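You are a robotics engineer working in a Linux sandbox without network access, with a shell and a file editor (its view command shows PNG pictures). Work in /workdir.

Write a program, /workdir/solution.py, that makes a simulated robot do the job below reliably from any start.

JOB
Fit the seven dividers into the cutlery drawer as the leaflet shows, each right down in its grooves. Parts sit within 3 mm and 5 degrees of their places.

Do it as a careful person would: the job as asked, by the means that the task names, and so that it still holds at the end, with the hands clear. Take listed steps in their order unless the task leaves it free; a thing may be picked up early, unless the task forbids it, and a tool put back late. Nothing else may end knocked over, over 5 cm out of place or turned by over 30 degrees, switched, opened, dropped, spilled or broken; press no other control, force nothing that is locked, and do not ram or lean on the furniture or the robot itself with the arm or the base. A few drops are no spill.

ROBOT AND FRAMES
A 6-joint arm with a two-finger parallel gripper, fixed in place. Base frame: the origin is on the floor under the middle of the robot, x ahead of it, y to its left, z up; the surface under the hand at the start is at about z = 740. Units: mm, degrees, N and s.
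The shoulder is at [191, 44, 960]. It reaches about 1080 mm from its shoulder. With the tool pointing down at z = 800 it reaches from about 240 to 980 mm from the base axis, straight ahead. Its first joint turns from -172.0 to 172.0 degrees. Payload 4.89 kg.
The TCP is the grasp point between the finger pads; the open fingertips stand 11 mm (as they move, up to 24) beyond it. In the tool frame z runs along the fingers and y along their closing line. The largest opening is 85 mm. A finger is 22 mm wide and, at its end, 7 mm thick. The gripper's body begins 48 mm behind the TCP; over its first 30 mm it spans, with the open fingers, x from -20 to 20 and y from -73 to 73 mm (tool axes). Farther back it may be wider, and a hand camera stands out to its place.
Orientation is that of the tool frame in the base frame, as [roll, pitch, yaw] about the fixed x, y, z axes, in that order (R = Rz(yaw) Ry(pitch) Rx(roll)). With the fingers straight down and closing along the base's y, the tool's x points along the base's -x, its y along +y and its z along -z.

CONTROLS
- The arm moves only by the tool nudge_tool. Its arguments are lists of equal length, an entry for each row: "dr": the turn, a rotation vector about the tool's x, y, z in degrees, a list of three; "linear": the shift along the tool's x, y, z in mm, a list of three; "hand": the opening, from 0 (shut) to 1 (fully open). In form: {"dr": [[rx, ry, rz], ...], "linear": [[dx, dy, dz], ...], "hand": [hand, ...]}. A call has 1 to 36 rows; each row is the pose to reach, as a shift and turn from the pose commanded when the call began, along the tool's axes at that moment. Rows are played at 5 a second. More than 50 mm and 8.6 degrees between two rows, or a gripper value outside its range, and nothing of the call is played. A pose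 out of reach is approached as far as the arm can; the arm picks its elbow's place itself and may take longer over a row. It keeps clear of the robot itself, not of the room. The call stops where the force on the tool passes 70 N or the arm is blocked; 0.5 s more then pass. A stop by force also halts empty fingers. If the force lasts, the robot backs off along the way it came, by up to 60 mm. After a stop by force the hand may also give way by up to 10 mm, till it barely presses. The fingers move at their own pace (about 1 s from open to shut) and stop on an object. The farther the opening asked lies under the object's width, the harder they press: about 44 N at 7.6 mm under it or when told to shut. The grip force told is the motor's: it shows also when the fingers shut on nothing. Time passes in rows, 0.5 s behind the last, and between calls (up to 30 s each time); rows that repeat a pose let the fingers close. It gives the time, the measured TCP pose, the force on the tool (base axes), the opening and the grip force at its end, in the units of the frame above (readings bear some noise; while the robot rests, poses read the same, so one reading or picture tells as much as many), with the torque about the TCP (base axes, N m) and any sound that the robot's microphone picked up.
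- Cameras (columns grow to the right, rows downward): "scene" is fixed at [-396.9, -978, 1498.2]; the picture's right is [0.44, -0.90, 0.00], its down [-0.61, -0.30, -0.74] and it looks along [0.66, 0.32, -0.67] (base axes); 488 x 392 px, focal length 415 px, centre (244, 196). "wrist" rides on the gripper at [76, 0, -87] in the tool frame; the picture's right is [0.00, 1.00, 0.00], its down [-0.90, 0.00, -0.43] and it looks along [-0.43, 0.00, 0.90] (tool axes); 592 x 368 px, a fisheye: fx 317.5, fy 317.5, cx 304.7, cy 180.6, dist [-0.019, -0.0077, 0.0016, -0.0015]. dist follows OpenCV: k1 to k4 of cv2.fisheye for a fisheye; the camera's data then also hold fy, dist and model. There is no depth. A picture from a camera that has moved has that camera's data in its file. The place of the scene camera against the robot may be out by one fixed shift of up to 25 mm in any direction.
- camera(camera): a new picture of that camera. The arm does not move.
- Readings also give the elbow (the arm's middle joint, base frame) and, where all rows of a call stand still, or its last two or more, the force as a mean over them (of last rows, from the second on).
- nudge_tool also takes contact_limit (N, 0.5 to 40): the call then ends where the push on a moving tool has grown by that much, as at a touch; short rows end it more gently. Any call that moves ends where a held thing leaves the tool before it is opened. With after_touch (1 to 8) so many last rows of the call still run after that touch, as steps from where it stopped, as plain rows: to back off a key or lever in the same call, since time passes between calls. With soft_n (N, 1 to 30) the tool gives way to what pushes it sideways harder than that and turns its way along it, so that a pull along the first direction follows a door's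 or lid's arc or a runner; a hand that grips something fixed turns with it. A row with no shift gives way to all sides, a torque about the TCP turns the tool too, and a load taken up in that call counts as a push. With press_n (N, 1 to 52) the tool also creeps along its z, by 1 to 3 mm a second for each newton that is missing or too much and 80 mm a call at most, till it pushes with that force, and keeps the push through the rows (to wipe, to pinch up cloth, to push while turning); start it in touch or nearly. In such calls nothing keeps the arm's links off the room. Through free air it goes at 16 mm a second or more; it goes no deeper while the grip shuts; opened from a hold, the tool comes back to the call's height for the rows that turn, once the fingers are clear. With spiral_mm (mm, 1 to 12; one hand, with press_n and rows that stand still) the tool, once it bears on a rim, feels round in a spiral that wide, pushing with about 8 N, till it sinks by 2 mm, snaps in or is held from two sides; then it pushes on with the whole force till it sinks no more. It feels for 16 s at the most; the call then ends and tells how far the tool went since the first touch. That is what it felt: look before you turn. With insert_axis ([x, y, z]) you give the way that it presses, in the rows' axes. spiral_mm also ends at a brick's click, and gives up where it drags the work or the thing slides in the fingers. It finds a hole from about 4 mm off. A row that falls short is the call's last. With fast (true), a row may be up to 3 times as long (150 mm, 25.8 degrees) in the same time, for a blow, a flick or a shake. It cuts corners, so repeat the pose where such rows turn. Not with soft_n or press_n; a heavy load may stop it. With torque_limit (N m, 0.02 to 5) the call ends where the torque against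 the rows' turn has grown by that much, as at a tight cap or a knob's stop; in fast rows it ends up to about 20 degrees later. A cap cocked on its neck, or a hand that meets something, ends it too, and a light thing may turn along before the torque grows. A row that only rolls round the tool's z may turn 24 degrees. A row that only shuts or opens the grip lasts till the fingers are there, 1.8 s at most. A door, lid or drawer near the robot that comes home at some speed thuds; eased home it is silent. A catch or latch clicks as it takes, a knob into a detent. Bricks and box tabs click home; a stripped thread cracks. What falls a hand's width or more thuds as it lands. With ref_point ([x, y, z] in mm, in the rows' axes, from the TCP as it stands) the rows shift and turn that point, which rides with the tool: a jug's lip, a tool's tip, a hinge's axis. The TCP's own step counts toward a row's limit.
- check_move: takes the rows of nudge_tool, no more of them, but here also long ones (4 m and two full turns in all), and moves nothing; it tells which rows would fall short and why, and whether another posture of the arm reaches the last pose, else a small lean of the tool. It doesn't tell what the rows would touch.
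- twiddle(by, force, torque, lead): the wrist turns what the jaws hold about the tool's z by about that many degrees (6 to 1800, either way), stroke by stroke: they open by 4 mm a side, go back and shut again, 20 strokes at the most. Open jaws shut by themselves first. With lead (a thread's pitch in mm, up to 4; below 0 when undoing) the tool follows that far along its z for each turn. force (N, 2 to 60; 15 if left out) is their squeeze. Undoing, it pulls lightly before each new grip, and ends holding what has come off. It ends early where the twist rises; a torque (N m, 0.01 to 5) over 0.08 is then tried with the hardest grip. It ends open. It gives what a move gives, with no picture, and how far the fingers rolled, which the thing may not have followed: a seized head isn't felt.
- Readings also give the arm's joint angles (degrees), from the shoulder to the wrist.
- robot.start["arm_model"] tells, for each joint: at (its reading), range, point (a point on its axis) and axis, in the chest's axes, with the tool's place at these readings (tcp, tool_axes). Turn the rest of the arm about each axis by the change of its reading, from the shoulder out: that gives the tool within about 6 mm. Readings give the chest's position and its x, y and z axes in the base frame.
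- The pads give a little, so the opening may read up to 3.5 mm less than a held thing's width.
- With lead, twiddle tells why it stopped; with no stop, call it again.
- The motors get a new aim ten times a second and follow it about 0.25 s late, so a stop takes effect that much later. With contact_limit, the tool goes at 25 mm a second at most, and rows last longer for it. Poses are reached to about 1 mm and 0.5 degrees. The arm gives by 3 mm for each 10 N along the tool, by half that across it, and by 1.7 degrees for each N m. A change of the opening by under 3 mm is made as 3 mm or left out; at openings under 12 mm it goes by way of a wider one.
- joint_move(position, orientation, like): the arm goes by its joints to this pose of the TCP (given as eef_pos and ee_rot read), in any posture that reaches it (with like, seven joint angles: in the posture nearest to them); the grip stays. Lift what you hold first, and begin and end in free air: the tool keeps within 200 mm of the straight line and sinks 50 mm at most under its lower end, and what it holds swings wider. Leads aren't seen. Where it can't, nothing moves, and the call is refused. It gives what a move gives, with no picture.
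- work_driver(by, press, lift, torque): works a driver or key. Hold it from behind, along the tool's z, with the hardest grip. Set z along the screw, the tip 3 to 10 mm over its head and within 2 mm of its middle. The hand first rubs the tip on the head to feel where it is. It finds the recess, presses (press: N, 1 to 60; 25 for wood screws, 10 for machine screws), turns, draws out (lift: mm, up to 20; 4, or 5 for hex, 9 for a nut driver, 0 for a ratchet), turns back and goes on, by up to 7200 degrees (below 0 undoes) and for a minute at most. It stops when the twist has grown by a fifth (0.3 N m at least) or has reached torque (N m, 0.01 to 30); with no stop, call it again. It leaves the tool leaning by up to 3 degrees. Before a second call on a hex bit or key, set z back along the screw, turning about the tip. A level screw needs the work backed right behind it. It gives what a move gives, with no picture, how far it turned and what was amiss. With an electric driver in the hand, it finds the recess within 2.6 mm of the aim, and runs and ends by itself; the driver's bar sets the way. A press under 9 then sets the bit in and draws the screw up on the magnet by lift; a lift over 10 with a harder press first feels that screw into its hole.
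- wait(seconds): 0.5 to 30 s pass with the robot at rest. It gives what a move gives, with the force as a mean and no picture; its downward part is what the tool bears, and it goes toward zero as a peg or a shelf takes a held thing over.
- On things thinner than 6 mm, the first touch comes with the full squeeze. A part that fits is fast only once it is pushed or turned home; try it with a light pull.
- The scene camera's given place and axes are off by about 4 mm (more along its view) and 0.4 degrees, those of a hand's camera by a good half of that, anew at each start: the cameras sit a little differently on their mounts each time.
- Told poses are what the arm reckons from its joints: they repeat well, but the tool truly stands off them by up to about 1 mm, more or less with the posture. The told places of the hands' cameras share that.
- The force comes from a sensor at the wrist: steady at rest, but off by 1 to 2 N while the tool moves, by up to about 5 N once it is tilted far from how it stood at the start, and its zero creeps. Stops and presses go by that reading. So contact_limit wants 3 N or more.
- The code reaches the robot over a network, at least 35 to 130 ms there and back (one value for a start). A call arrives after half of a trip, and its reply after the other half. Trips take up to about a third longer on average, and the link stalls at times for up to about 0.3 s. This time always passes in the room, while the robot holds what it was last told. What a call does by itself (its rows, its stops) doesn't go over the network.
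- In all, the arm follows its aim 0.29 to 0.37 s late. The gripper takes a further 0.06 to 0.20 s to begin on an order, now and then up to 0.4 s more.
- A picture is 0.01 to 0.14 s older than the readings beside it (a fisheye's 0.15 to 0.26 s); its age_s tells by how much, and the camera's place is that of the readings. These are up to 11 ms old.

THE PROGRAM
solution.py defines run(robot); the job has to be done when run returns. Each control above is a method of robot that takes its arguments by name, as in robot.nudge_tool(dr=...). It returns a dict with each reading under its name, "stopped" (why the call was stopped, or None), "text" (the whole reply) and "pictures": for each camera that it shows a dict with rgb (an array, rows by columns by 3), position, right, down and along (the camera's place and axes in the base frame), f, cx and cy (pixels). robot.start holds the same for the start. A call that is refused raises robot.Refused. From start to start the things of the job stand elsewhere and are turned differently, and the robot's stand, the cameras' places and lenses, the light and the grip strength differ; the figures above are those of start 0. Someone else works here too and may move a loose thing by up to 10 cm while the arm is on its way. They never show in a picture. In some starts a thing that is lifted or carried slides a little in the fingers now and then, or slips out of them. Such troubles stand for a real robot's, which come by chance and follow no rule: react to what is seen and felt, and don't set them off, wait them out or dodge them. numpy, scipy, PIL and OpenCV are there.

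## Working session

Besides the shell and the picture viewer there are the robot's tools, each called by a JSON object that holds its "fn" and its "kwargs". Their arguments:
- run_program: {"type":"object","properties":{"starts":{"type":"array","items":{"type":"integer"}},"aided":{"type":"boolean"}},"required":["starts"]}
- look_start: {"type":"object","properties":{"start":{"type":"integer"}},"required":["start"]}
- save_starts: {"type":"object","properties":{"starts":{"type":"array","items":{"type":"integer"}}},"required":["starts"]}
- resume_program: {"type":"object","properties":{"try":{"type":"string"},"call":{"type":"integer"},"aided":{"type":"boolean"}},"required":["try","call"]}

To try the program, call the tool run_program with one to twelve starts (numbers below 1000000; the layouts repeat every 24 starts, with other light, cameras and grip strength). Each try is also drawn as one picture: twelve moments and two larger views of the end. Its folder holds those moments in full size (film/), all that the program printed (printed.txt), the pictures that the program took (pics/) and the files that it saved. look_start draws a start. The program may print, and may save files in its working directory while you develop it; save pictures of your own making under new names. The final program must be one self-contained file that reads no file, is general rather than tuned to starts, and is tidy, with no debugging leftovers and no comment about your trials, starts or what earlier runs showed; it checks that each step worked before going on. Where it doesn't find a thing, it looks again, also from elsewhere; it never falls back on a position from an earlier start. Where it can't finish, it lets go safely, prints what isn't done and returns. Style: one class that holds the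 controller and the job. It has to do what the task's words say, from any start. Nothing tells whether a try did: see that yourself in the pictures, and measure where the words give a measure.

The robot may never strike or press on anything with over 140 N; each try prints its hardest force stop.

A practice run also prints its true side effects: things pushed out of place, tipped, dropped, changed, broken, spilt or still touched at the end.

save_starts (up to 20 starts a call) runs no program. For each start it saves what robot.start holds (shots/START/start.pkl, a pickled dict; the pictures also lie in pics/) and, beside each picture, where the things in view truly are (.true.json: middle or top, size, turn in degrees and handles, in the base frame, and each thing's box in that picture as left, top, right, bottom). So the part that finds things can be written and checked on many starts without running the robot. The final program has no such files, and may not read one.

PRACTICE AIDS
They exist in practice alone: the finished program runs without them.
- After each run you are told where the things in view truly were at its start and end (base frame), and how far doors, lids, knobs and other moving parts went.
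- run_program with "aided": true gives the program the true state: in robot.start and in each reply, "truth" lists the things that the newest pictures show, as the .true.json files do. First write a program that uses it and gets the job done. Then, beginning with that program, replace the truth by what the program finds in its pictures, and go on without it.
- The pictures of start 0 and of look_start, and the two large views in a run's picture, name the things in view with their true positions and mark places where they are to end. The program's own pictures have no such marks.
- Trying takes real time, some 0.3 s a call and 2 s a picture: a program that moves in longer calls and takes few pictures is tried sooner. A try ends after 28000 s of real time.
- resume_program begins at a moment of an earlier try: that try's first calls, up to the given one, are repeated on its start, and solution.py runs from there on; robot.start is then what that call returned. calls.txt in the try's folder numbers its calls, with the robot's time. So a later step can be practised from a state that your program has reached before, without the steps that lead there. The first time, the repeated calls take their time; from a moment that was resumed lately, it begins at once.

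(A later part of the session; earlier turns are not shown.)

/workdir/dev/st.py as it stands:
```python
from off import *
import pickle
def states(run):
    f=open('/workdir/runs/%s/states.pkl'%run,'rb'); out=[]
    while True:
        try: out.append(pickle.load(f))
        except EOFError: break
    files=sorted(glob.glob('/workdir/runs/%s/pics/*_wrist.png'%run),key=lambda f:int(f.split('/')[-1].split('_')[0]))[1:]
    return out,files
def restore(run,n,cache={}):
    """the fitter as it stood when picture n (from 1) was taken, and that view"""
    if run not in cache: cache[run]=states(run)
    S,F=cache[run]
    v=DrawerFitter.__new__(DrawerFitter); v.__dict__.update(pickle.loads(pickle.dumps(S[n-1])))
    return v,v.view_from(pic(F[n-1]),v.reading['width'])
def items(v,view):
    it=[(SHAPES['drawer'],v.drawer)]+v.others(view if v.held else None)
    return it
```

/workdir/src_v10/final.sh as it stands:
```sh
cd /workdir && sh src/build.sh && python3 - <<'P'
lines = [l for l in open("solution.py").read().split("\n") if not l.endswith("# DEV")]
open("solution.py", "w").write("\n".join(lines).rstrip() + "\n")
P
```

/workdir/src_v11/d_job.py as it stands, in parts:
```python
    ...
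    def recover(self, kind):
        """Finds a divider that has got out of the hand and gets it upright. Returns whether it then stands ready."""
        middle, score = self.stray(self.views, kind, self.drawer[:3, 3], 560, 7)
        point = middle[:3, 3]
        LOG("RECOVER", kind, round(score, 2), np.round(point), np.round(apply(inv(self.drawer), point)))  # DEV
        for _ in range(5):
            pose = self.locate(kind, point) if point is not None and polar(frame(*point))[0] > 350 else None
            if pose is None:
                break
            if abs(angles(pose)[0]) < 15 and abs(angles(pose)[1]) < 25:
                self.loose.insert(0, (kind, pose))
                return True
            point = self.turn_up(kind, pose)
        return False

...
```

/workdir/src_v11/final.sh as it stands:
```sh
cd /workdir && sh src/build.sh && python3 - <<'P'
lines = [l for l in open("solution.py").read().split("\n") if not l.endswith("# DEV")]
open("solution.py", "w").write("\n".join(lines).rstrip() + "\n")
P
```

{"fn": "run_program", "kwargs": {"starts": [184,185,186,187,188,189,190,191,192,193,194,195]}}

```text
start 184: the program ran to its end; ended at 670 s after 349 calls; force stops 0; side effects: none; picture: runs/054_start184/film.png
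truly, at the start (base frame, mm): cutlery drawer middle [288.0, -636.0, 787.0], turned -141.0 degrees; long divider middle [122.0, -873.0, 769.0], turned -44.0 degrees; long divider middle [89.0, -907.0, 769.0], turned -44.0 degrees; cross divider middle [-46.0, -919.0, 769.0], turned -132.0 degrees; short divider middle [553.0, -314.0, 769.0], turned -169.0 degrees; short divider middle [574.0, -422.0, 769.0], turned -169.0 degrees; short divider middle [500.0, -324.0, 769.0], turned -169.0 degrees; short divider middle [521.0, -432.0, 769.0], turned -169.0 degrees; divider rack middle [537.0, -373.0, 749.0], turned -169.0 degrees
truly, at the end (base frame, mm): cutlery drawer middle [289.0, -637.0, 787.0], turned -141.0 degrees; long divider middle [292.0, -682.0, 775.0], turned -141.0 degrees; long divider middle [245.0, -625.0, 775.0], turned -141.0 degrees; cross divider middle [214.0, -698.0, 775.0], turned -141.0 degrees; short divider middle [323.0, -703.0, 775.0], turned -141.0 degrees; short divider middle [323.0, -514.0, 775.0], turned -141.0 degrees; short divider middle [416.0, -628.0, 775.0], turned -141.0 degrees; short divider middle [323.0, -610.0, 775.0], turned -141.0 degrees; divider rack middle [537.0, -373.0, 749.0], turned -169.0 degrees

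start 185: the program ran to its end; ended at 624 s after 346 calls; force stops 0; side effects: none; picture: runs/054_start185/film.png
truly, at the start (base frame, mm): cutlery drawer middle [305.0, -544.0, 787.0], turned -130.0 degrees; long divider middle [139.0, -797.0, 769.0], turned -39.0 degrees; long divider middle [109.0, -834.0, 769.0], turned -39.0 degrees; cross divider middle [22.0, -909.0, 769.0], turned -126.0 degrees; short divider middle [468.0, -203.0, 769.0], turned -124.0 degrees; short divider middle [559.0, -265.0, 769.0], turned -124.0 degrees; short divider middle [437.0, -247.0, 769.0], turned -124.0 degrees; short divider middle [528.0, -309.0, 769.0], turned -124.0 degrees; divider rack middle [22.0, -909.0, 749.0], turned -126.0 degrees; divider rack middle [124.0, -816.0, 749.0], turned -129.0 degrees
truly, at the end (base frame, mm): cutlery drawer middle [305.0, -544.0, 787.0], turned -130.0 degrees; long divider middle [317.0, -588.0, 775.0], turned -130.0 degrees; long divider middle [260.0, -541.0, 775.0], turned -130.0 degrees; cross divider middle [244.0, -618.0, 775.0], turned -130.0 degrees; short divider middle [351.0, -604.0, 775.0], turned -130.0 degrees; short divider middle [315.0, -418.0, 775.0], turned -130.0 degrees; short divider middle [429.0, -512.0, 775.0], turned -130.0 degrees; short divider middle [334.0, -512.0, 775.0], turned -130.0 degrees; divider rack middle [498.0, -256.0, 749.0], turned -124.0 degrees

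start 186: the program ran to its end; ended at 640 s after 343 calls; force stops 0; side effects: none; picture: runs/054_start186/film.png
truly, at the start (base frame, mm): cutlery drawer middle [327.0, -580.0, 787.0], turned 66.0 degrees; long divider middle [131.0, -814.0, 769.0], turned -42.0 degrees; long divider middle [99.0, -849.0, 769.0], turned -42.0 degrees; cross divider middle [-25.0, -842.0, 769.0], turned -129.0 degrees; short divider middle [537.0, -288.0, 769.0], turned -124.0 degrees; short divider middle [629.0, -349.0, 769.0], turned -124.0 degrees; short divider middle [507.0, -333.0, 769.0], turned -124.0 degrees; short divider middle [599.0, -394.0, 769.0], turned -124.0 degrees; divider rack middle [568.0, -341.0, 749.0], turned -124.0 degrees
truly, at the end (base frame, mm): cutlery drawer middle [327.0, -580.0, 787.0], turned 66.0 degrees; long divider middle [304.0, -541.0, 775.0], turned 66.0 degrees; long divider middle [372.0, -571.0, 775.0], turned 66.0 degrees; cross divider middle [366.0, -493.0, 775.0], turned -114.0 degrees; short divider middle [218.0, -646.0, 775.0], turned -114.0 degrees; short divider middle [309.0, -620.0, 775.0], turned -114.0 degrees; short divider middle [267.0, -536.0, 775.0], turned -114.0 degrees; short divider middle [352.0, -705.0, 775.0], turned -114.0 degrees; leaflet middle [581.0, -865.0, 873.0], turned -140.0 degrees

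start 187: the program ran to its end; ended at 1272 s after 619 calls; force stops 0; side effects: none; picture: runs/054_start187/film.png
truly, at the start (base frame, mm): cutlery drawer middle [620.0, -347.0, 787.0], turned -92.0 degrees; long divider middle [574.0, -630.0, 769.0], turned 4.0 degrees; long divider middle [577.0, -677.0, 769.0], turned 4.0 degrees; cross divider middle [564.0, -761.0, 769.0], turned -84.0 degrees; short divider middle [548.0, 56.0, 769.0], turned -79.0 degrees; short divider middle [656.0, 77.0, 769.0], turned -79.0 degrees; short divider middle [559.0, 3.0, 769.0], turned -79.0 degrees; short divider middle [667.0, 24.0, 769.0], turned -79.0 degrees; divider rack middle [607.0, 40.0, 749.0], turned -79.0 degrees
truly, at the end (base frame, mm): cutlery drawer middle [620.0, -348.0, 787.0], turned -92.0 degrees; long divider middle [656.0, -375.0, 775.0], turned -92.0 degrees; long divider middle [582.0, -372.0, 775.0], turned -92.0 degrees; cross divider middle [616.0, -443.0, 775.0], turned -92.0 degrees; short divider middle [696.0, -246.0, 775.0], turned -91.0 degrees; short divider middle [621.0, -304.0, 775.0], turned -92.0 degrees; short divider middle [693.0, -366.0, 775.0], turned -92.0 degrees; short divider middle [550.0, -241.0, 775.0], turned -92.0 degrees; divider rack middle [607.0, 40.0, 749.0], turned -79.0 degrees

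start 188: the program ran to its end; ended at 634 s after 351 calls; force stops 0; side effects: none; picture: runs/054_start188/film.png
truly, at the start (base frame, mm): cutlery drawer middle [346.0, -594.0, 787.0], turned -136.0 degrees; long divider middle [135.0, -807.0, 769.0], turned -42.0 degrees; long divider middle [103.0, -843.0, 769.0], turned -42.0 degrees; cross divider middle [-11.0, -875.0, 769.0], turned -158.0 degrees; short divider middle [513.0, -272.0, 769.0], turned -124.0 degrees; short divider middle [605.0, -333.0, 769.0], turned -124.0 degrees; short divider middle [483.0, -317.0, 769.0], turned -124.0 degrees; short divider middle [575.0, -378.0, 769.0], turned -124.0 degrees; divider rack middle [544.0, -325.0, 749.0], turned -124.0 degrees
truly, at the end (base frame, mm): cutlery drawer middle [345.0, -592.0, 787.0], turned -136.0 degrees; long divider middle [351.0, -636.0, 775.0], turned -136.0 degrees; long divider middle [300.0, -584.0, 775.0], turned -136.0 degrees; cross divider middle [276.0, -658.0, 775.0], turned -136.0 degrees; short divider middle [470.0, -572.0, 775.0], turned -136.0 degrees; short divider middle [376.0, -561.0, 775.0], turned -136.0 degrees; short divider middle [385.0, -656.0, 775.0], turned -136.0 degrees; short divider middle [368.0, -467.0, 775.0], turned -136.0 degrees; divider rack middle [544.0, -325.0, 749.0], turned -124.0 degrees

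start 189: the program ran to its end; ended at 613 s after 336 calls; force stops 0; side effects: none; picture: runs/054_start189/film.png
truly, at the start (base frame, mm): cutlery drawer middle [359.0, -536.0, 787.0], turned -143.0 degrees; long divider middle [197.0, -798.0, 769.0], turned -49.0 degrees; long divider middle [160.0, -829.0, 769.0], turned -49.0 degrees; cross divider middle [-2.0, -843.0, 769.0], turned -118.0 degrees; short divider middle [615.0, -225.0, 769.0], turned -144.0 degrees; short divider middle [680.0, -314.0, 769.0], turned -144.0 degrees; short divider middle [571.0, -257.0, 769.0], turned -144.0 degrees; short divider middle [636.0, -346.0, 769.0], turned -144.0 degrees; divider rack middle [625.0, -285.0, 749.0], turned -144.0 degrees
truly, at the end (base frame, mm): cutlery drawer middle [359.0, -536.0, 787.0], turned -143.0 degrees; long divider middle [361.0, -580.0, 775.0], turned -143.0 degrees; long divider middle [317.0, -521.0, 775.0], turned -143.0 degrees; cross divider middle [282.0, -593.0, 775.0], turned -143.0 degrees; short divider middle [390.0, -604.0, 775.0], turned -143.0 degrees; short divider middle [399.0, -415.0, 775.0], turned -143.0 degrees; short divider middle [486.0, -532.0, 775.0], turned -143.0 degrees; short divider middle [395.0, -509.0, 775.0], turned -143.0 degrees; divider rack middle [625.0, -285.0, 749.0], turned -144.0 degrees

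start 190: the program ran to its end; ended at 671 s after 356 calls; force stops 0; side effects: none; picture: runs/054_start190/film.png
truly, at the start (base frame, mm): cutlery drawer middle [312.0, -658.0, 787.0], turned -134.0 degrees; long divider middle [121.0, -884.0, 769.0], turned -45.0 degrees; long divider middle [87.0, -918.0, 769.0], turned -45.0 degrees; cross divider middle [-41.0, -929.0, 769.0], turned -143.0 degrees; short divider middle [522.0, -308.0, 769.0], turned -156.0 degrees; short divider middle [567.0, -408.0, 769.0], turned -156.0 degrees; short divider middle [472.0, -330.0, 769.0], turned -156.0 degrees; short divider middle [517.0, -430.0, 769.0], turned -156.0 degrees; divider rack middle [519.0, -369.0, 749.0], turned -156.0 degrees
truly, at the end (base frame, mm): cutlery drawer middle [312.0, -658.0, 787.0], turned -134.0 degrees; long divider middle [321.0, -702.0, 775.0], turned -134.0 degrees; long divider middle [267.0, -651.0, 775.0], turned -134.0 degrees; cross divider middle [245.0, -727.0, 775.0], turned -134.0 degrees; short divider middle [354.0, -720.0, 775.0], turned -134.0 degrees; short divider middle [330.0, -532.0, 775.0], turned -133.0 degrees; short divider middle [437.0, -633.0, 775.0], turned -134.0 degrees; short divider middle [342.0, -626.0, 775.0], turned -133.0 degrees; divider rack middle [519.0, -369.0, 749.0], turned -156.0 degrees

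start 191: the program ran to its end; ended at 628 s after 337 calls; force stops 0; side effects: none; picture: runs/054_start191/film.png
truly, at the start (base frame, mm): cutlery drawer middle [278.0, -510.0, 787.0], turned -132.0 degrees; long divider middle [109.0, -753.0, 769.0], turned -53.0 degrees; long divider middle [71.0, -782.0, 769.0], turned -53.0 degrees; cross divider middle [-98.0, -816.0, 769.0], turned -118.0 degrees; short divider middle [551.0, -227.0, 769.0], turned -163.0 degrees; short divider middle [584.0, -332.0, 769.0], turned -163.0 degrees; short divider middle [499.0, -243.0, 769.0], turned -163.0 degrees; short divider middle [532.0, -348.0, 769.0], turned -163.0 degrees; divider rack middle [541.0, -287.0, 749.0], turned -163.0 degrees
truly, at the end (base frame, mm): cutlery drawer middle [278.0, -510.0, 787.0], turned -132.0 degrees; long divider middle [288.0, -554.0, 775.0], turned -132.0 degrees; long divider middle [234.0, -505.0, 775.0], turned -132.0 degrees; cross divider middle [213.0, -581.0, 775.0], turned -132.0 degrees; short divider middle [322.0, -571.0, 775.0], turned -132.0 degrees; short divider middle [294.0, -384.0, 775.0], turned -132.0 degrees; short divider middle [403.0, -482.0, 775.0], turned -132.0 degrees; short divider middle [307.0, -478.0, 775.0], turned -132.0 degrees; divider rack middle [541.0, -287.0, 749.0], turned -163.0 degrees

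start 192: the program ran to its end; ended at 630 s after 352 calls; force stops 0; side effects: none; picture: runs/054_start192/film.png
truly, at the start (base frame, mm): cutlery drawer middle [372.0, -602.0, 787.0], turned -131.0 degrees; long divider middle [167.0, -813.0, 769.0], turned -46.0 degrees; long divider middle [133.0, -846.0, 769.0], turned -46.0 degrees; cross divider middle [58.0, -966.0, 769.0], turned -168.0 degrees; short divider middle [551.0, -284.0, 769.0], turned -115.0 degrees; short divider middle [650.0, -331.0, 769.0], turned -115.0 degrees; short divider middle [528.0, -333.0, 769.0], turned -115.0 degrees; short divider middle [628.0, -380.0, 769.0], turned -115.0 degrees; divider rack middle [589.0, -332.0, 749.0], turned -115.0 degrees
truly, at the end (base frame, mm): cutlery drawer middle [372.0, -602.0, 787.0], turned -131.0 degrees; long divider middle [382.0, -646.0, 775.0], turned -131.0 degrees; long divider middle [327.0, -597.0, 775.0], turned -131.0 degrees; cross divider middle [309.0, -674.0, 775.0], turned -131.0 degrees; short divider middle [495.0, -572.0, 775.0], turned -131.0 degrees; short divider middle [401.0, -569.0, 775.0], turned -132.0 degrees; short divider middle [417.0, -663.0, 775.0], turned -131.0 degrees; short divider middle [385.0, -475.0, 775.0], turned -131.0 degrees; divider rack middle [589.0, -332.0, 749.0], turned -115.0 degrees

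start 193: the program ran to its end; ended at 677 s after 346 calls; force stops 0; side effects: none; picture: runs/054_start193/film.png
truly, at the start (base frame, mm): cutlery drawer middle [254.0, -661.0, 787.0], turned -131.0 degrees; long divider middle [72.0, -890.0, 769.0], turned -45.0 degrees; long divider middle [38.0, -924.0, 769.0], turned -45.0 degrees; cross divider middle [-58.0, -984.0, 769.0], turned -167.0 degrees; short divider middle [542.0, -385.0, 769.0], turned -153.0 degrees; short divider middle [593.0, -483.0, 769.0], turned -153.0 degrees; short divider middle [494.0, -410.0, 769.0], turned -153.0 degrees; short divider middle [545.0, -508.0, 769.0], turned -153.0 degrees; divider rack middle [55.0, -907.0, 749.0], turned -135.0 degrees; divider rack middle [-58.0, -984.0, 749.0], turned -167.0 degrees
truly, at the end (base frame, mm): cutlery drawer middle [254.0, -661.0, 787.0], turned -131.0 degrees; long divider middle [264.0, -705.0, 775.0], turned -131.0 degrees; long divider middle [209.0, -656.0, 775.0], turned -131.0 degrees; cross divider middle [190.0, -733.0, 775.0], turned -131.0 degrees; short divider middle [298.0, -722.0, 775.0], turned -131.0 degrees; short divider middle [268.0, -535.0, 775.0], turned -132.0 degrees; short divider middle [377.0, -632.0, 775.0], turned -131.0 degrees; short divider middle [283.0, -629.0, 775.0], turned -132.0 degrees; divider rack middle [543.0, -447.0, 749.0], turned -152.0 degrees

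start 194: the program ran to its end; ended at 606 s after 343 calls; force stops 0; side effects: none; picture: runs/054_start194/film.png
truly, at the start (base frame, mm): cutlery drawer middle [344.0, -536.0, 787.0], turned -143.0 degrees; long divider middle [142.0, -743.0, 769.0], turned -43.0 degrees; long divider middle [109.0, -779.0, 769.0], turned -43.0 degrees; cross divider middle [-27.0, -785.0, 769.0], turned -130.0 degrees; short divider middle [537.0, -191.0, 769.0], turned -140.0 degrees; short divider middle [608.0, -275.0, 769.0], turned -140.0 degrees; short divider middle [496.0, -226.0, 769.0], turned -140.0 degrees; short divider middle [567.0, -310.0, 769.0], turned -140.0 degrees; divider rack middle [552.0, -250.0, 749.0], turned -140.0 degrees
truly, at the end (base frame, mm): cutlery drawer middle [344.0, -536.0, 787.0], turned -143.0 degrees; long divider middle [345.0, -581.0, 775.0], turned -143.0 degrees; long divider middle [301.0, -522.0, 775.0], turned -143.0 degrees; cross divider middle [267.0, -593.0, 775.0], turned -143.0 degrees; short divider middle [375.0, -604.0, 775.0], turned -143.0 degrees; short divider middle [383.0, -415.0, 775.0], turned -144.0 degrees; short divider middle [471.0, -533.0, 775.0], turned -143.0 degrees; short divider middle [379.0, -510.0, 775.0], turned -143.0 degrees; divider rack middle [552.0, -250.0, 749.0], turned -140.0 degrees

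start 195: the program ran to its end; ended at 1024 s after 506 calls; force stops 0; side effects: none; picture: runs/054_start195/film.png
truly, at the start (base frame, mm): cutlery drawer middle [405.0, -665.0, 787.0], turned -125.0 degrees; long divider middle [208.0, -890.0, 769.0], turned -43.0 degrees; long divider middle [176.0, -925.0, 769.0], turned -43.0 degrees; cross divider middle [-7.0, -905.0, 769.0], turned -139.0 degrees; short divider middle [630.0, -289.0, 769.0], turned -171.0 degrees; short divider middle [648.0, -398.0, 769.0], turned -171.0 degrees; short divider middle [577.0, -298.0, 769.0], turned -171.0 degrees; short divider middle [595.0, -406.0, 769.0], turned -171.0 degrees; divider rack middle [612.0, -348.0, 749.0], turned -171.0 degrees
truly, at the end (base frame, mm): cutlery drawer middle [405.0, -665.0, 787.0], turned -125.0 degrees; long divider middle [421.0, -708.0, 775.0], turned -125.0 degrees; long divider middle [360.0, -666.0, 775.0], turned -125.0 degrees; cross divider middle [351.0, -745.0, 775.0], turned -125.0 degrees; short divider middle [456.0, -720.0, 775.0], turned -125.0 degrees; short divider middle [404.0, -539.0, 775.0], turned -125.0 degrees; short divider middle [524.0, -622.0, 775.0], turned -125.0 degrees; short divider middle [431.0, -630.0, 775.0], turned -125.0 degrees; divider rack middle [612.0, -348.0, 749.0], turned -171.0 degrees
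```

```bash
cd /workdir; md5sum solution.py final_v11.py; ls runs/054_start187; for d in runs/054_*; do echo "$d: $(wc -c < $d/printed.txt) bytes printed: $(head -c 300 $d/printed.txt | tr '\n' '|')"; done; sed -n 1,60p dev/sum.py
```

```text
e45925fc41c13723938a24d544b72200  solution.py
e45925fc41c13723938a24d544b72200  final_v11.py
calls.txt
film
film.png
pics
printed.txt
solution.py
runs/054_start184: 0 bytes printed: 
runs/054_start185: 0 bytes printed: 
runs/054_start186: 0 bytes printed: 
runs/054_start187: 0 bytes printed: 
runs/054_start188: 0 bytes printed: 
runs/054_start189: 0 bytes printed: 
runs/054_start190: 0 bytes printed: 
runs/054_start191: 0 bytes printed: 
runs/054_start192: 0 bytes printed: 
runs/054_start193: 0 bytes printed: 
runs/054_start194: 0 bytes printed: 
runs/054_start195: 0 bytes printed: 
import sys,glob,re
# short digest of the logs of one run number
def vec(l,k=0):
    return [float(x) for x in re.findall(r'\[([^\]]*)\]',l)[k].split()]
for d in sorted(glob.glob('/workdir/runs/%s_*'%sys.argv[1])):
    o=d.split('_')[-1][5:]+':'
    try: L=open(d+'/log.txt').read().split('\n')
    except FileNotFoundError: print(o,'no log'); continue
    pic=0
    for l in L:
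        w=l.split()
        if l.startswith('====='): o+=' |%s'%w[1][0].upper()
        elif l.startswith('  pic '): pic=w[1]
        elif l.startswith('calibrated'): o+=' cal%.2f'%min(vec(l,-1))
        elif l.startswith('     ') and w[1]!='0': o+=' w'+w[0] if w[1] in ('1.0','1.2') else '+'
        elif l.startswith('  seated'):
            v=vec(l,-1)
            if abs(float(w[1]))>1.8: o+=' s'+w[1]
            if max(map(abs,v))>1.6: o+=' sh(%.1f %.1f)'%(v[0],v[1])
        elif l.startswith('  held'):
            v=vec(l)
            if max(map(abs,[v[0],v[2],v[4]]))>1.4 or min(float(w[1]),float(w[2]))<.45: o+=' held@%s(%s %s x%.1f z%.1f p%.1f)'%(pic,w[1],w[2],v[0],v[2],v[4])
        elif l.startswith('  drawer moved'):
            v=vec(l)
            if max(map(abs,v))>1.5: o+=' drawer(%.1f %.1f %.1f)'%(v[0],v[1],v[5])
        elif l.startswith('  check'):
            if vec(l)[0]<.55 or max(map(abs,vec(l,1)))>1.7: o+=' chk@%s'%pic+re.sub(r'\s+',' ',l[7:])
        elif l.startswith('  off'):
            v=vec(l)
            if max(map(abs,v[:3]))>1.3 or max(map(abs,v[3:]))>.5: o+=' off@%s'%pic
        elif l[:1].isupper(): o+=' <'+l[:60]+'>'
    print(o)
```

View /workdir/runs/054_start187/film.png

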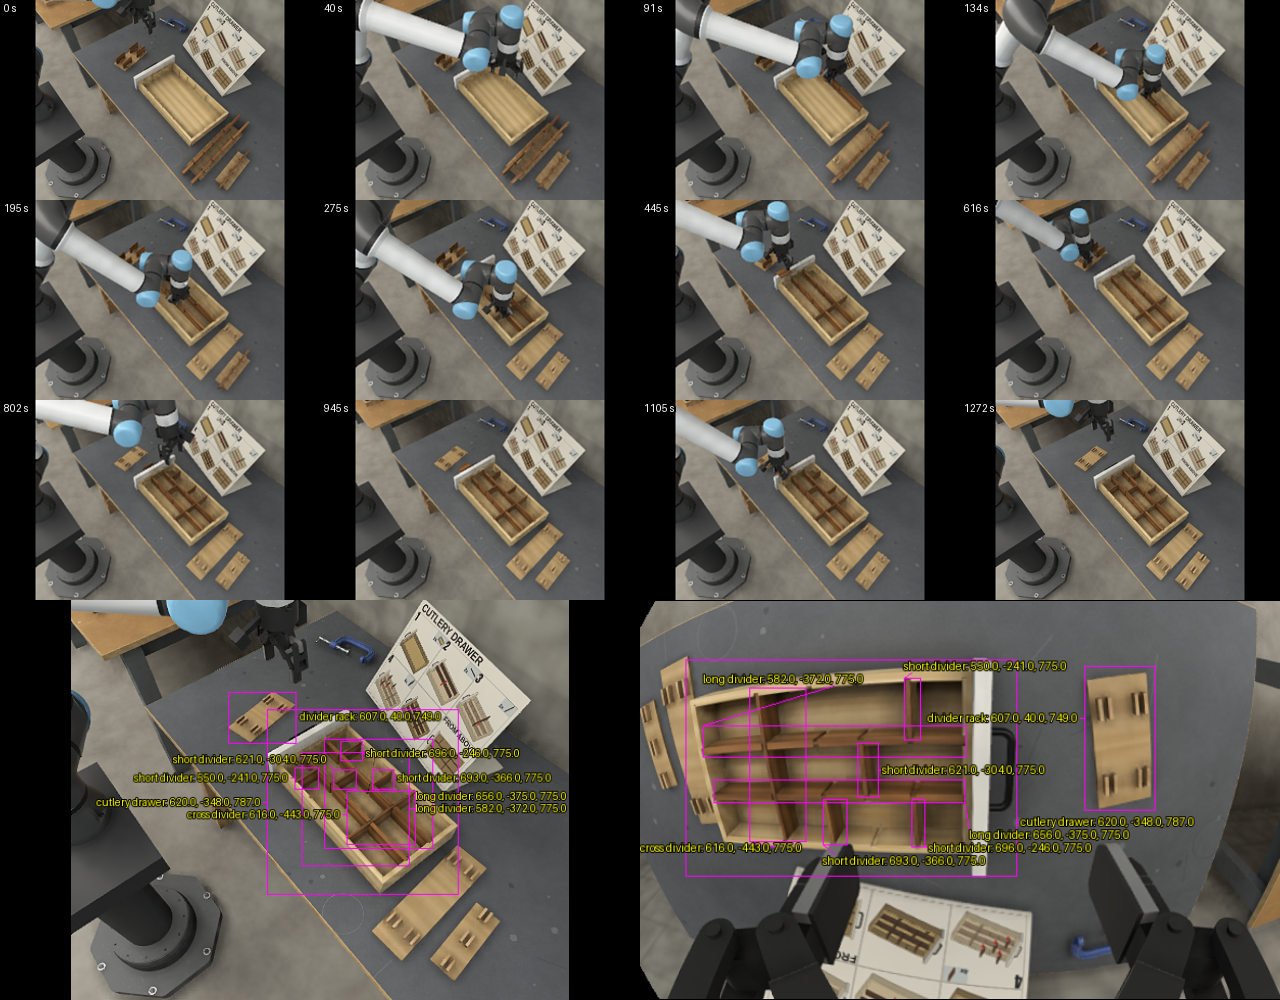

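View /workdir/runs/054_start195/film.png

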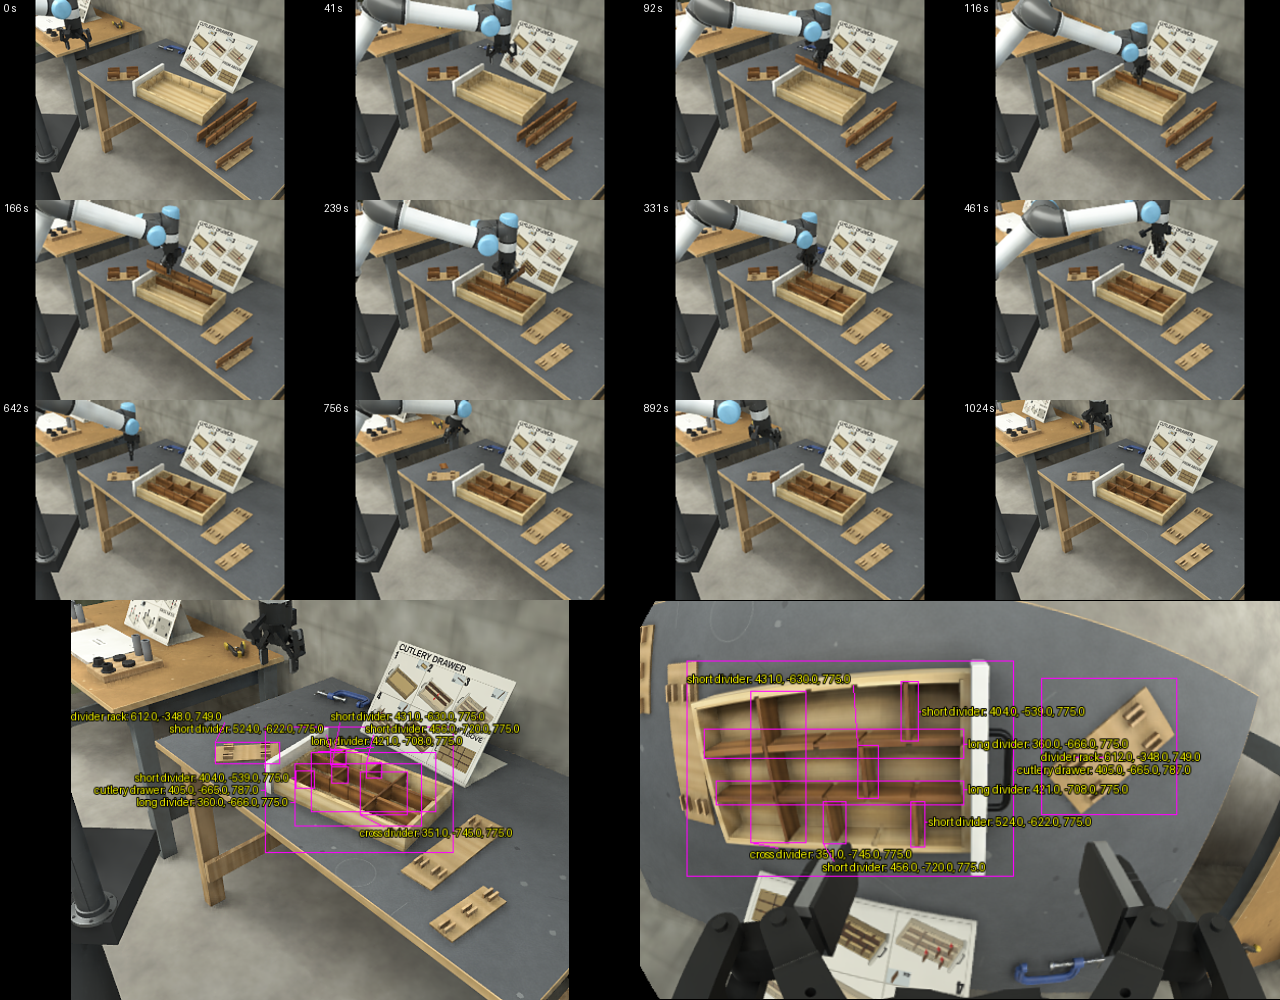

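```bash
cd /workdir && head -5 runs/054_start187/calls.txt | cut -c1-260; for d in runs/054_*; do echo "$d: $(grep -ciE 'thud|left the|leaves|slip' $d/calls.txt)"; done; for s in 187 195; do echo == $s; grep -iE 'thud|left the|leaves|slip' runs/054_start$s/calls.txt | cut -c1-260; done; echo; cat runs/054_*/calls.txt | sed -E 's/[-0-9.]+//g' | sort | uniq -c | sort -rn | head -20 | cut -c1-200
```

```text
1 3.2 s nudge_tool
2 3.3 s camera
3 6.2 s nudge_tool
4 6.3 s camera
5 9.2 s nudge_tool
runs/054_start184: 0
runs/054_start185: 0
runs/054_start186: 0
runs/054_start187: 0
runs/054_start188: 0
runs/054_start189: 0
runs/054_start190: 0
runs/054_start191: 0
runs/054_start192: 0
runs/054_start193: 0
runs/054_start194: 0
runs/054_start195: 0
== 187
== 195

   3502   s nudge_tool
   1082   s camera
```

```bash
cd /workdir && cat > /tmp/chk054.py <<'P'
import numpy as np
# drawer (x,y,turn), then long,long,cross,short x4 as (x,y,z,turn), from the run's report
D={
184:[(289,-637,-141),(292,-682,775,-141),(245,-625,775,-141),(214,-698,775,-141),(323,-703,775,-141),(323,-514,775,-141),(416,-628,775,-141),(323,-610,775,-141)],
185:[(305,-544,-130),(317,-588,775,-130),(260,-541,775,-130),(244,-618,775,-130),(351,-604,775,-130),(315,-418,775,-130),(429,-512,775,-130),(334,-512,775,-130)],
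186:[(327,-580,66),(304,-541,775,66),(372,-571,775,66),(366,-493,775,-114),(218,-646,775,-114),(309,-620,775,-114),(267,-536,775,-114),(352,-705,775,-114)],
187:[(620,-348,-92),(656,-375,775,-92),(582,-372,775,-92),(616,-443,775,-92),(696,-246,775,-91),(621,-304,775,-92),(693,-366,775,-92),(550,-241,775,-92)],
188:[(345,-592,-136),(351,-636,775,-136),(300,-584,775,-136),(276,-658,775,-136),(470,-572,775,-136),(376,-561,775,-136),(385,-656,775,-136),(368,-467,775,-136)],
189:[(359,-536,-143),(361,-580,775,-143),(317,-521,775,-143),(282,-593,775,-143),(390,-604,775,-143),(399,-415,775,-143),(486,-532,775,-143),(395,-509,775,-143)],
190:[(312,-658,-134),(321,-702,775,-134),(267,-651,775,-134),(245,-727,775,-134),(354,-720,775,-134),(330,-532,775,-133),(437,-633,775,-134),(342,-626,775,-133)],
191:[(278,-510,-132),(288,-554,775,-132),(234,-505,775,-132),(213,-581,775,-132),(322,-571,775,-132),(294,-384,775,-132),(403,-482,775,-132),(307,-478,775,-132)],
192:[(372,-602,-131),(382,-646,775,-131),(327,-597,775,-131),(309,-674,775,-131),(495,-572,775,-131),(401,-569,775,-132),(417,-663,775,-131),(385,-475,775,-131)],
193:[(254,-661,-131),(264,-705,775,-131),(209,-656,775,-131),(190,-733,775,-131),(298,-722,775,-131),(268,-535,775,-132),(377,-632,775,-131),(283,-629,775,-132)],
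194:[(344,-536,-143),(345,-581,775,-143),(301,-522,775,-143),(267,-593,775,-143),(375,-604,775,-143),(383,-415,775,-144),(471,-533,775,-143),(379,-510,775,-143)],
195:[(405,-665,-125),(421,-708,775,-125),(360,-666,775,-125),(351,-745,775,-125),(456,-720,775,-125),(404,-539,775,-125),(524,-622,775,-125),(431,-630,775,-125)]}
plan=np.array([(0,36.67),(0,-36.67),(70,0),(-130,73.6),(-10,73.6),(-70,0),(-130,-73.6)])
for s,(d,*p) in D.items():
    p=np.array(p,float); a=np.radians(d[2]); R=np.array([[np.cos(a),-np.sin(a)],[np.sin(a),np.cos(a)]])
    q=(p[:,:2]-d[:2])@R-[26,0]   # the reported middle includes the front and handle
    dist=np.linalg.norm(q[:,None]-plan,axis=2)
    print(s,'places',sorted(dist.argmin(1).tolist()),'max off %.1f mm'%dist.min(1).max(),'z',set(p[:,2].tolist()),'turn',np.abs((p[:,3]-d[2]+90)%180-90).max())
P
python3 /tmp/chk054.py; cat dev/t34.py; ls runs/054_start187/pics | wc -l; ls runs/054_start195/pics | wc -l
```

```text
184 places [0, 1, 2, 3, 4, 5, 6] max off 1.3 mm z {775.0} turn 0.0
185 places [0, 1, 2, 3, 4, 5, 6] max off 1.9 mm z {775.0} turn 0.0
186 places [0, 1, 2, 3, 4, 5, 6] max off 1.1 mm z {775.0} turn 0.0
187 places [0, 1, 2, 3, 4, 5, 6] max off 1.3 mm z {775.0} turn 1.0
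188 places [0, 1, 2, 3, 4, 5, 6] max off 1.2 mm z {775.0} turn 0.0
189 places [0, 1, 2, 3, 4, 5, 6] max off 1.6 mm z {775.0} turn 0.0
190 places [0, 1, 2, 3, 4, 5, 6] max off 1.3 mm z {775.0} turn 1.0
191 places [0, 1, 2, 3, 4, 5, 6] max off 1.2 mm z {775.0} turn 0.0
192 places [0, 1, 2, 3, 4, 5, 6] max off 0.8 mm z {775.0} turn 1.0
193 places [0, 1, 2, 3, 4, 5, 6] max off 1.5 mm z {775.0} turn 1.0
194 places [0, 1, 2, 3, 4, 5, 6] max off 0.9 mm z {775.0} turn 1.0
195 places [0, 1, 2, 3, 4, 5, 6] max off 1.7 mm z {775.0} turn 0.0
from st import *
ims=[]
for a in sys.argv[1:]:
    run,ks=a.split(':')
    for k in ks.split(','): ims.append(restore(run,int(k))[1].lens['rgb'][:,:,::-1])
ims=[cv2.resize(i,None,fx=.72,fy=.72,interpolation=cv2.INTER_AREA) for i in ims]
while len(ims)%3: ims.append(ims[0]*0)
cv2.imwrite('/tmp/a.png',np.vstack([np.hstack(ims[i:i+3]) for i in range(0,len(ims),3)]))
344
276
```

```bash
cd /workdir && ls runs/054_start187/pics | head -6; ls runs/054_start187/film; cat > dev/sheet_t.py <<'P'
import sys,glob,cv2,numpy as np
# contact sheet of a try's wrist pictures between two times: RUNDIR t0 t1 out [every]
run,t0,t1,out=sys.argv[1],float(sys.argv[2]),float(sys.argv[3]),sys.argv[4]
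every=int(sys.argv[5]) if len(sys.argv)>5 else 1
T=[float(l.split()[1]) for l in open(f'/workdir/runs/{run}/calls.txt') if 'camera' in l]
P=sorted(glob.glob(f'/workdir/runs/{run}/pics/*wrist.png'))
P=P[len(P)-len(T):]
ims=[]
for t,p in [x for x in zip(T,P) if t0<=x[0]<=t1][::every]:
    i=cv2.resize(cv2.imread(p),None,fx=.5,fy=.5,interpolation=cv2.INTER_AREA)
    cv2.putText(i,'%d s'%t,(4,16),0,.55,(0,255,255),2); ims.append(i)
while len(ims)%5: ims.append(ims[0]*0)
cv2.imwrite(out,np.vstack([np.hstack(ims[i:i+5]) for i in range(0,len(ims),5)])); print(len(ims))
P
python3 dev/sheet_t.py 054_start187 400 720 /tmp/s187.png; python3 dev/sheet_t.py 054_start195 300 680 /tmp/s195.png
```

```text
000_scene.json
000_scene.png
000_wrist.json
000_wrist.png
002_wrist.json
002_wrist.png
00_0s.png
01_40s.png
02_91s.png
03_134s.png
04_195s.png
05_275s.png
06_445s.png
07_616s.png
08_802s.png
09_945s.png
10_1105s.png
11_1272s.png
35
55
```

View /tmp/s187.png

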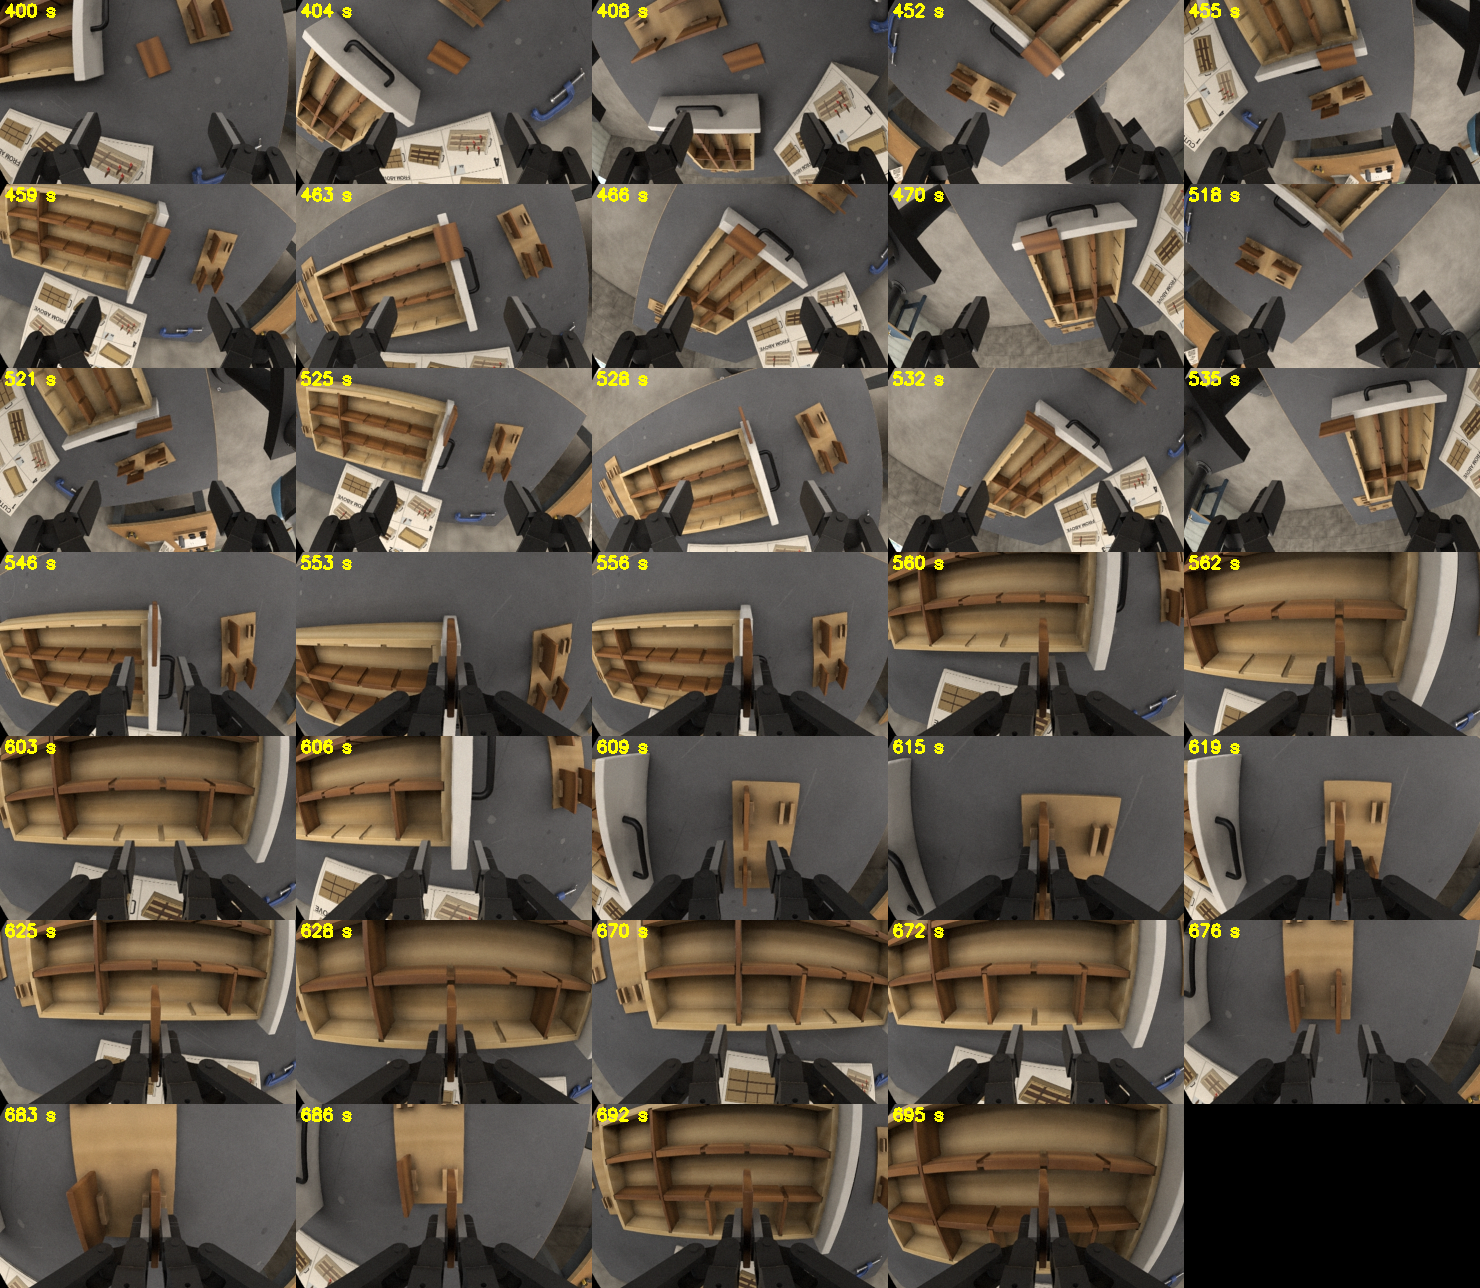

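View /tmp/s195.png

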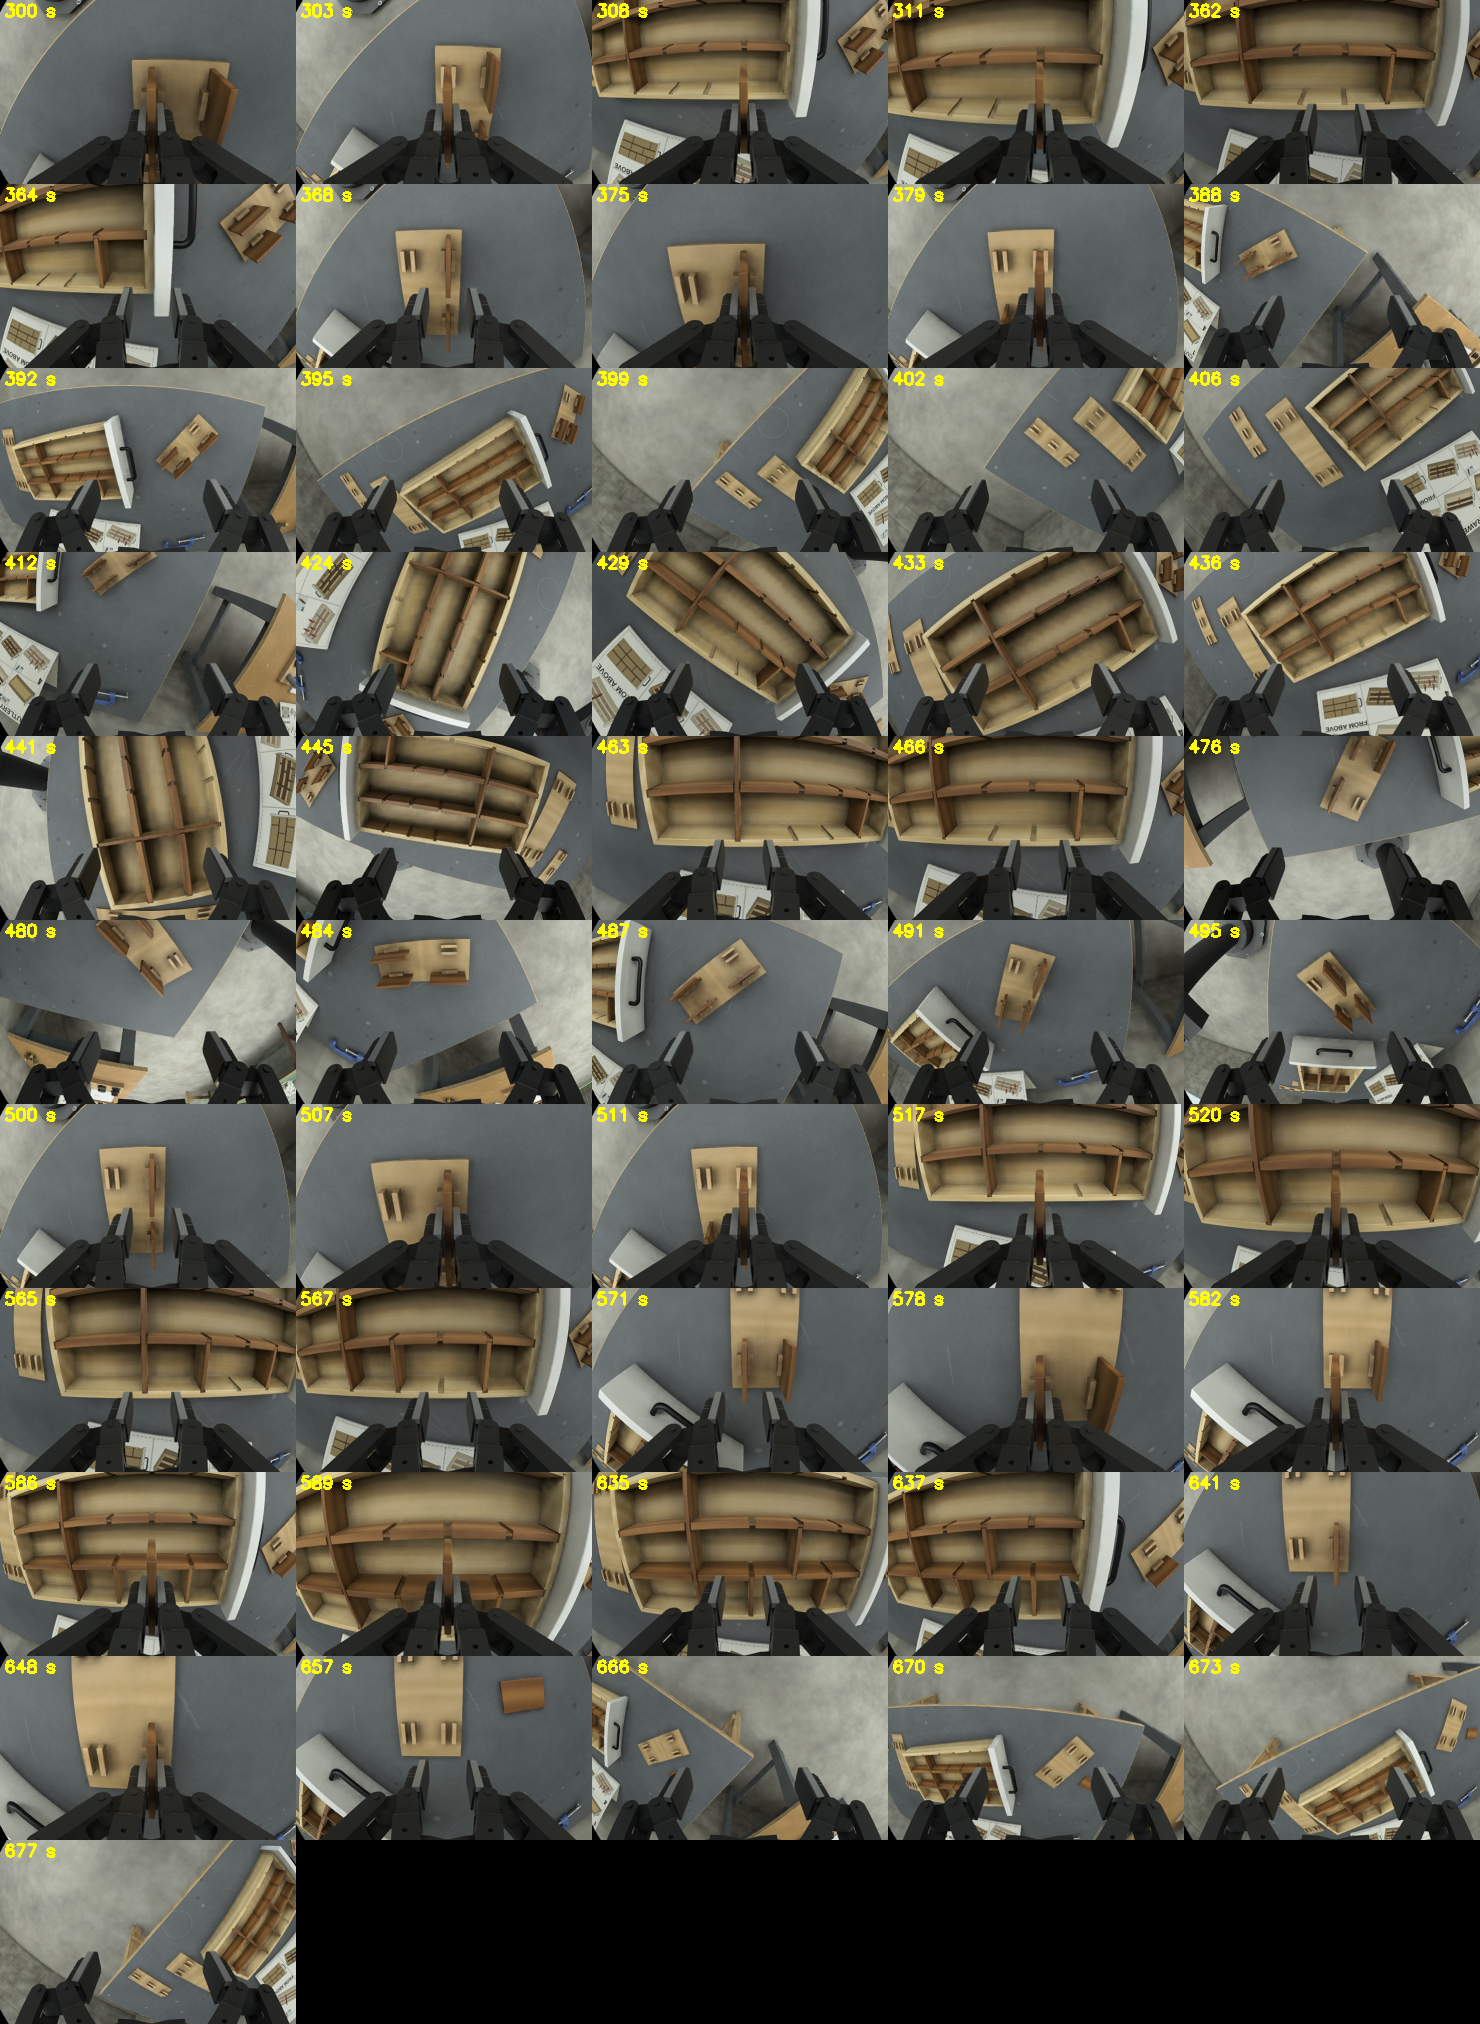

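```bash
cd /workdir && sed -i 's/middle, score = self.stray(self.views, kind, self.drawer\[:3, 3\], 560, 7)/middle, _ = self.stray(self.views, kind, self.drawer[:3, 3], 560, 7)/' src/d_job.py && grep -n -A2 "self.stray(self.views" src/d_job.py; sh src/final.sh; diff final_v11.py solution.py; python3 -c "import ast;ast.parse(open('solution.py').read())" && cp solution.py final_v12.py && md5sum solution.py; awk '$2>376 && $2<390' runs/054_start195/calls.txt
```

```text
527:        middle, _ = self.stray(self.views, kind, self.drawer[:3, 3], 560, 7)
528-        point = middle[:3, 3]
529-        LOG("RECOVER", kind, round(score, 2), np.round(point), np.round(apply(inv(self.drawer), point)))  # DEV
1093c1093
<         middle, score = self.stray(self.views, kind, self.drawer[:3, 3], 560, 7)
---
>         middle, _ = self.stray(self.views, kind, self.drawer[:3, 3], 560, 7)
fcaa76fc9f958abfc8f69bf6a793ef42  solution.py
198 377.0 s nudge_tool
199 378.9 s nudge_tool
200 379.1 s camera
201 380.6 s nudge_tool
202 382.9 s nudge_tool
203 384.2 s nudge_tool
204 388.8 s nudge_tool
205 388.9 s camera
```

```bash
cd /workdir && sed -i 's/LOG("RECOVER", kind, round(score, 2), /LOG("RECOVER", kind, round(_, 2), /' src/d_job.py && sh src/final.sh && cmp solution.py final_v12.py && echo same
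```

```text
same
```

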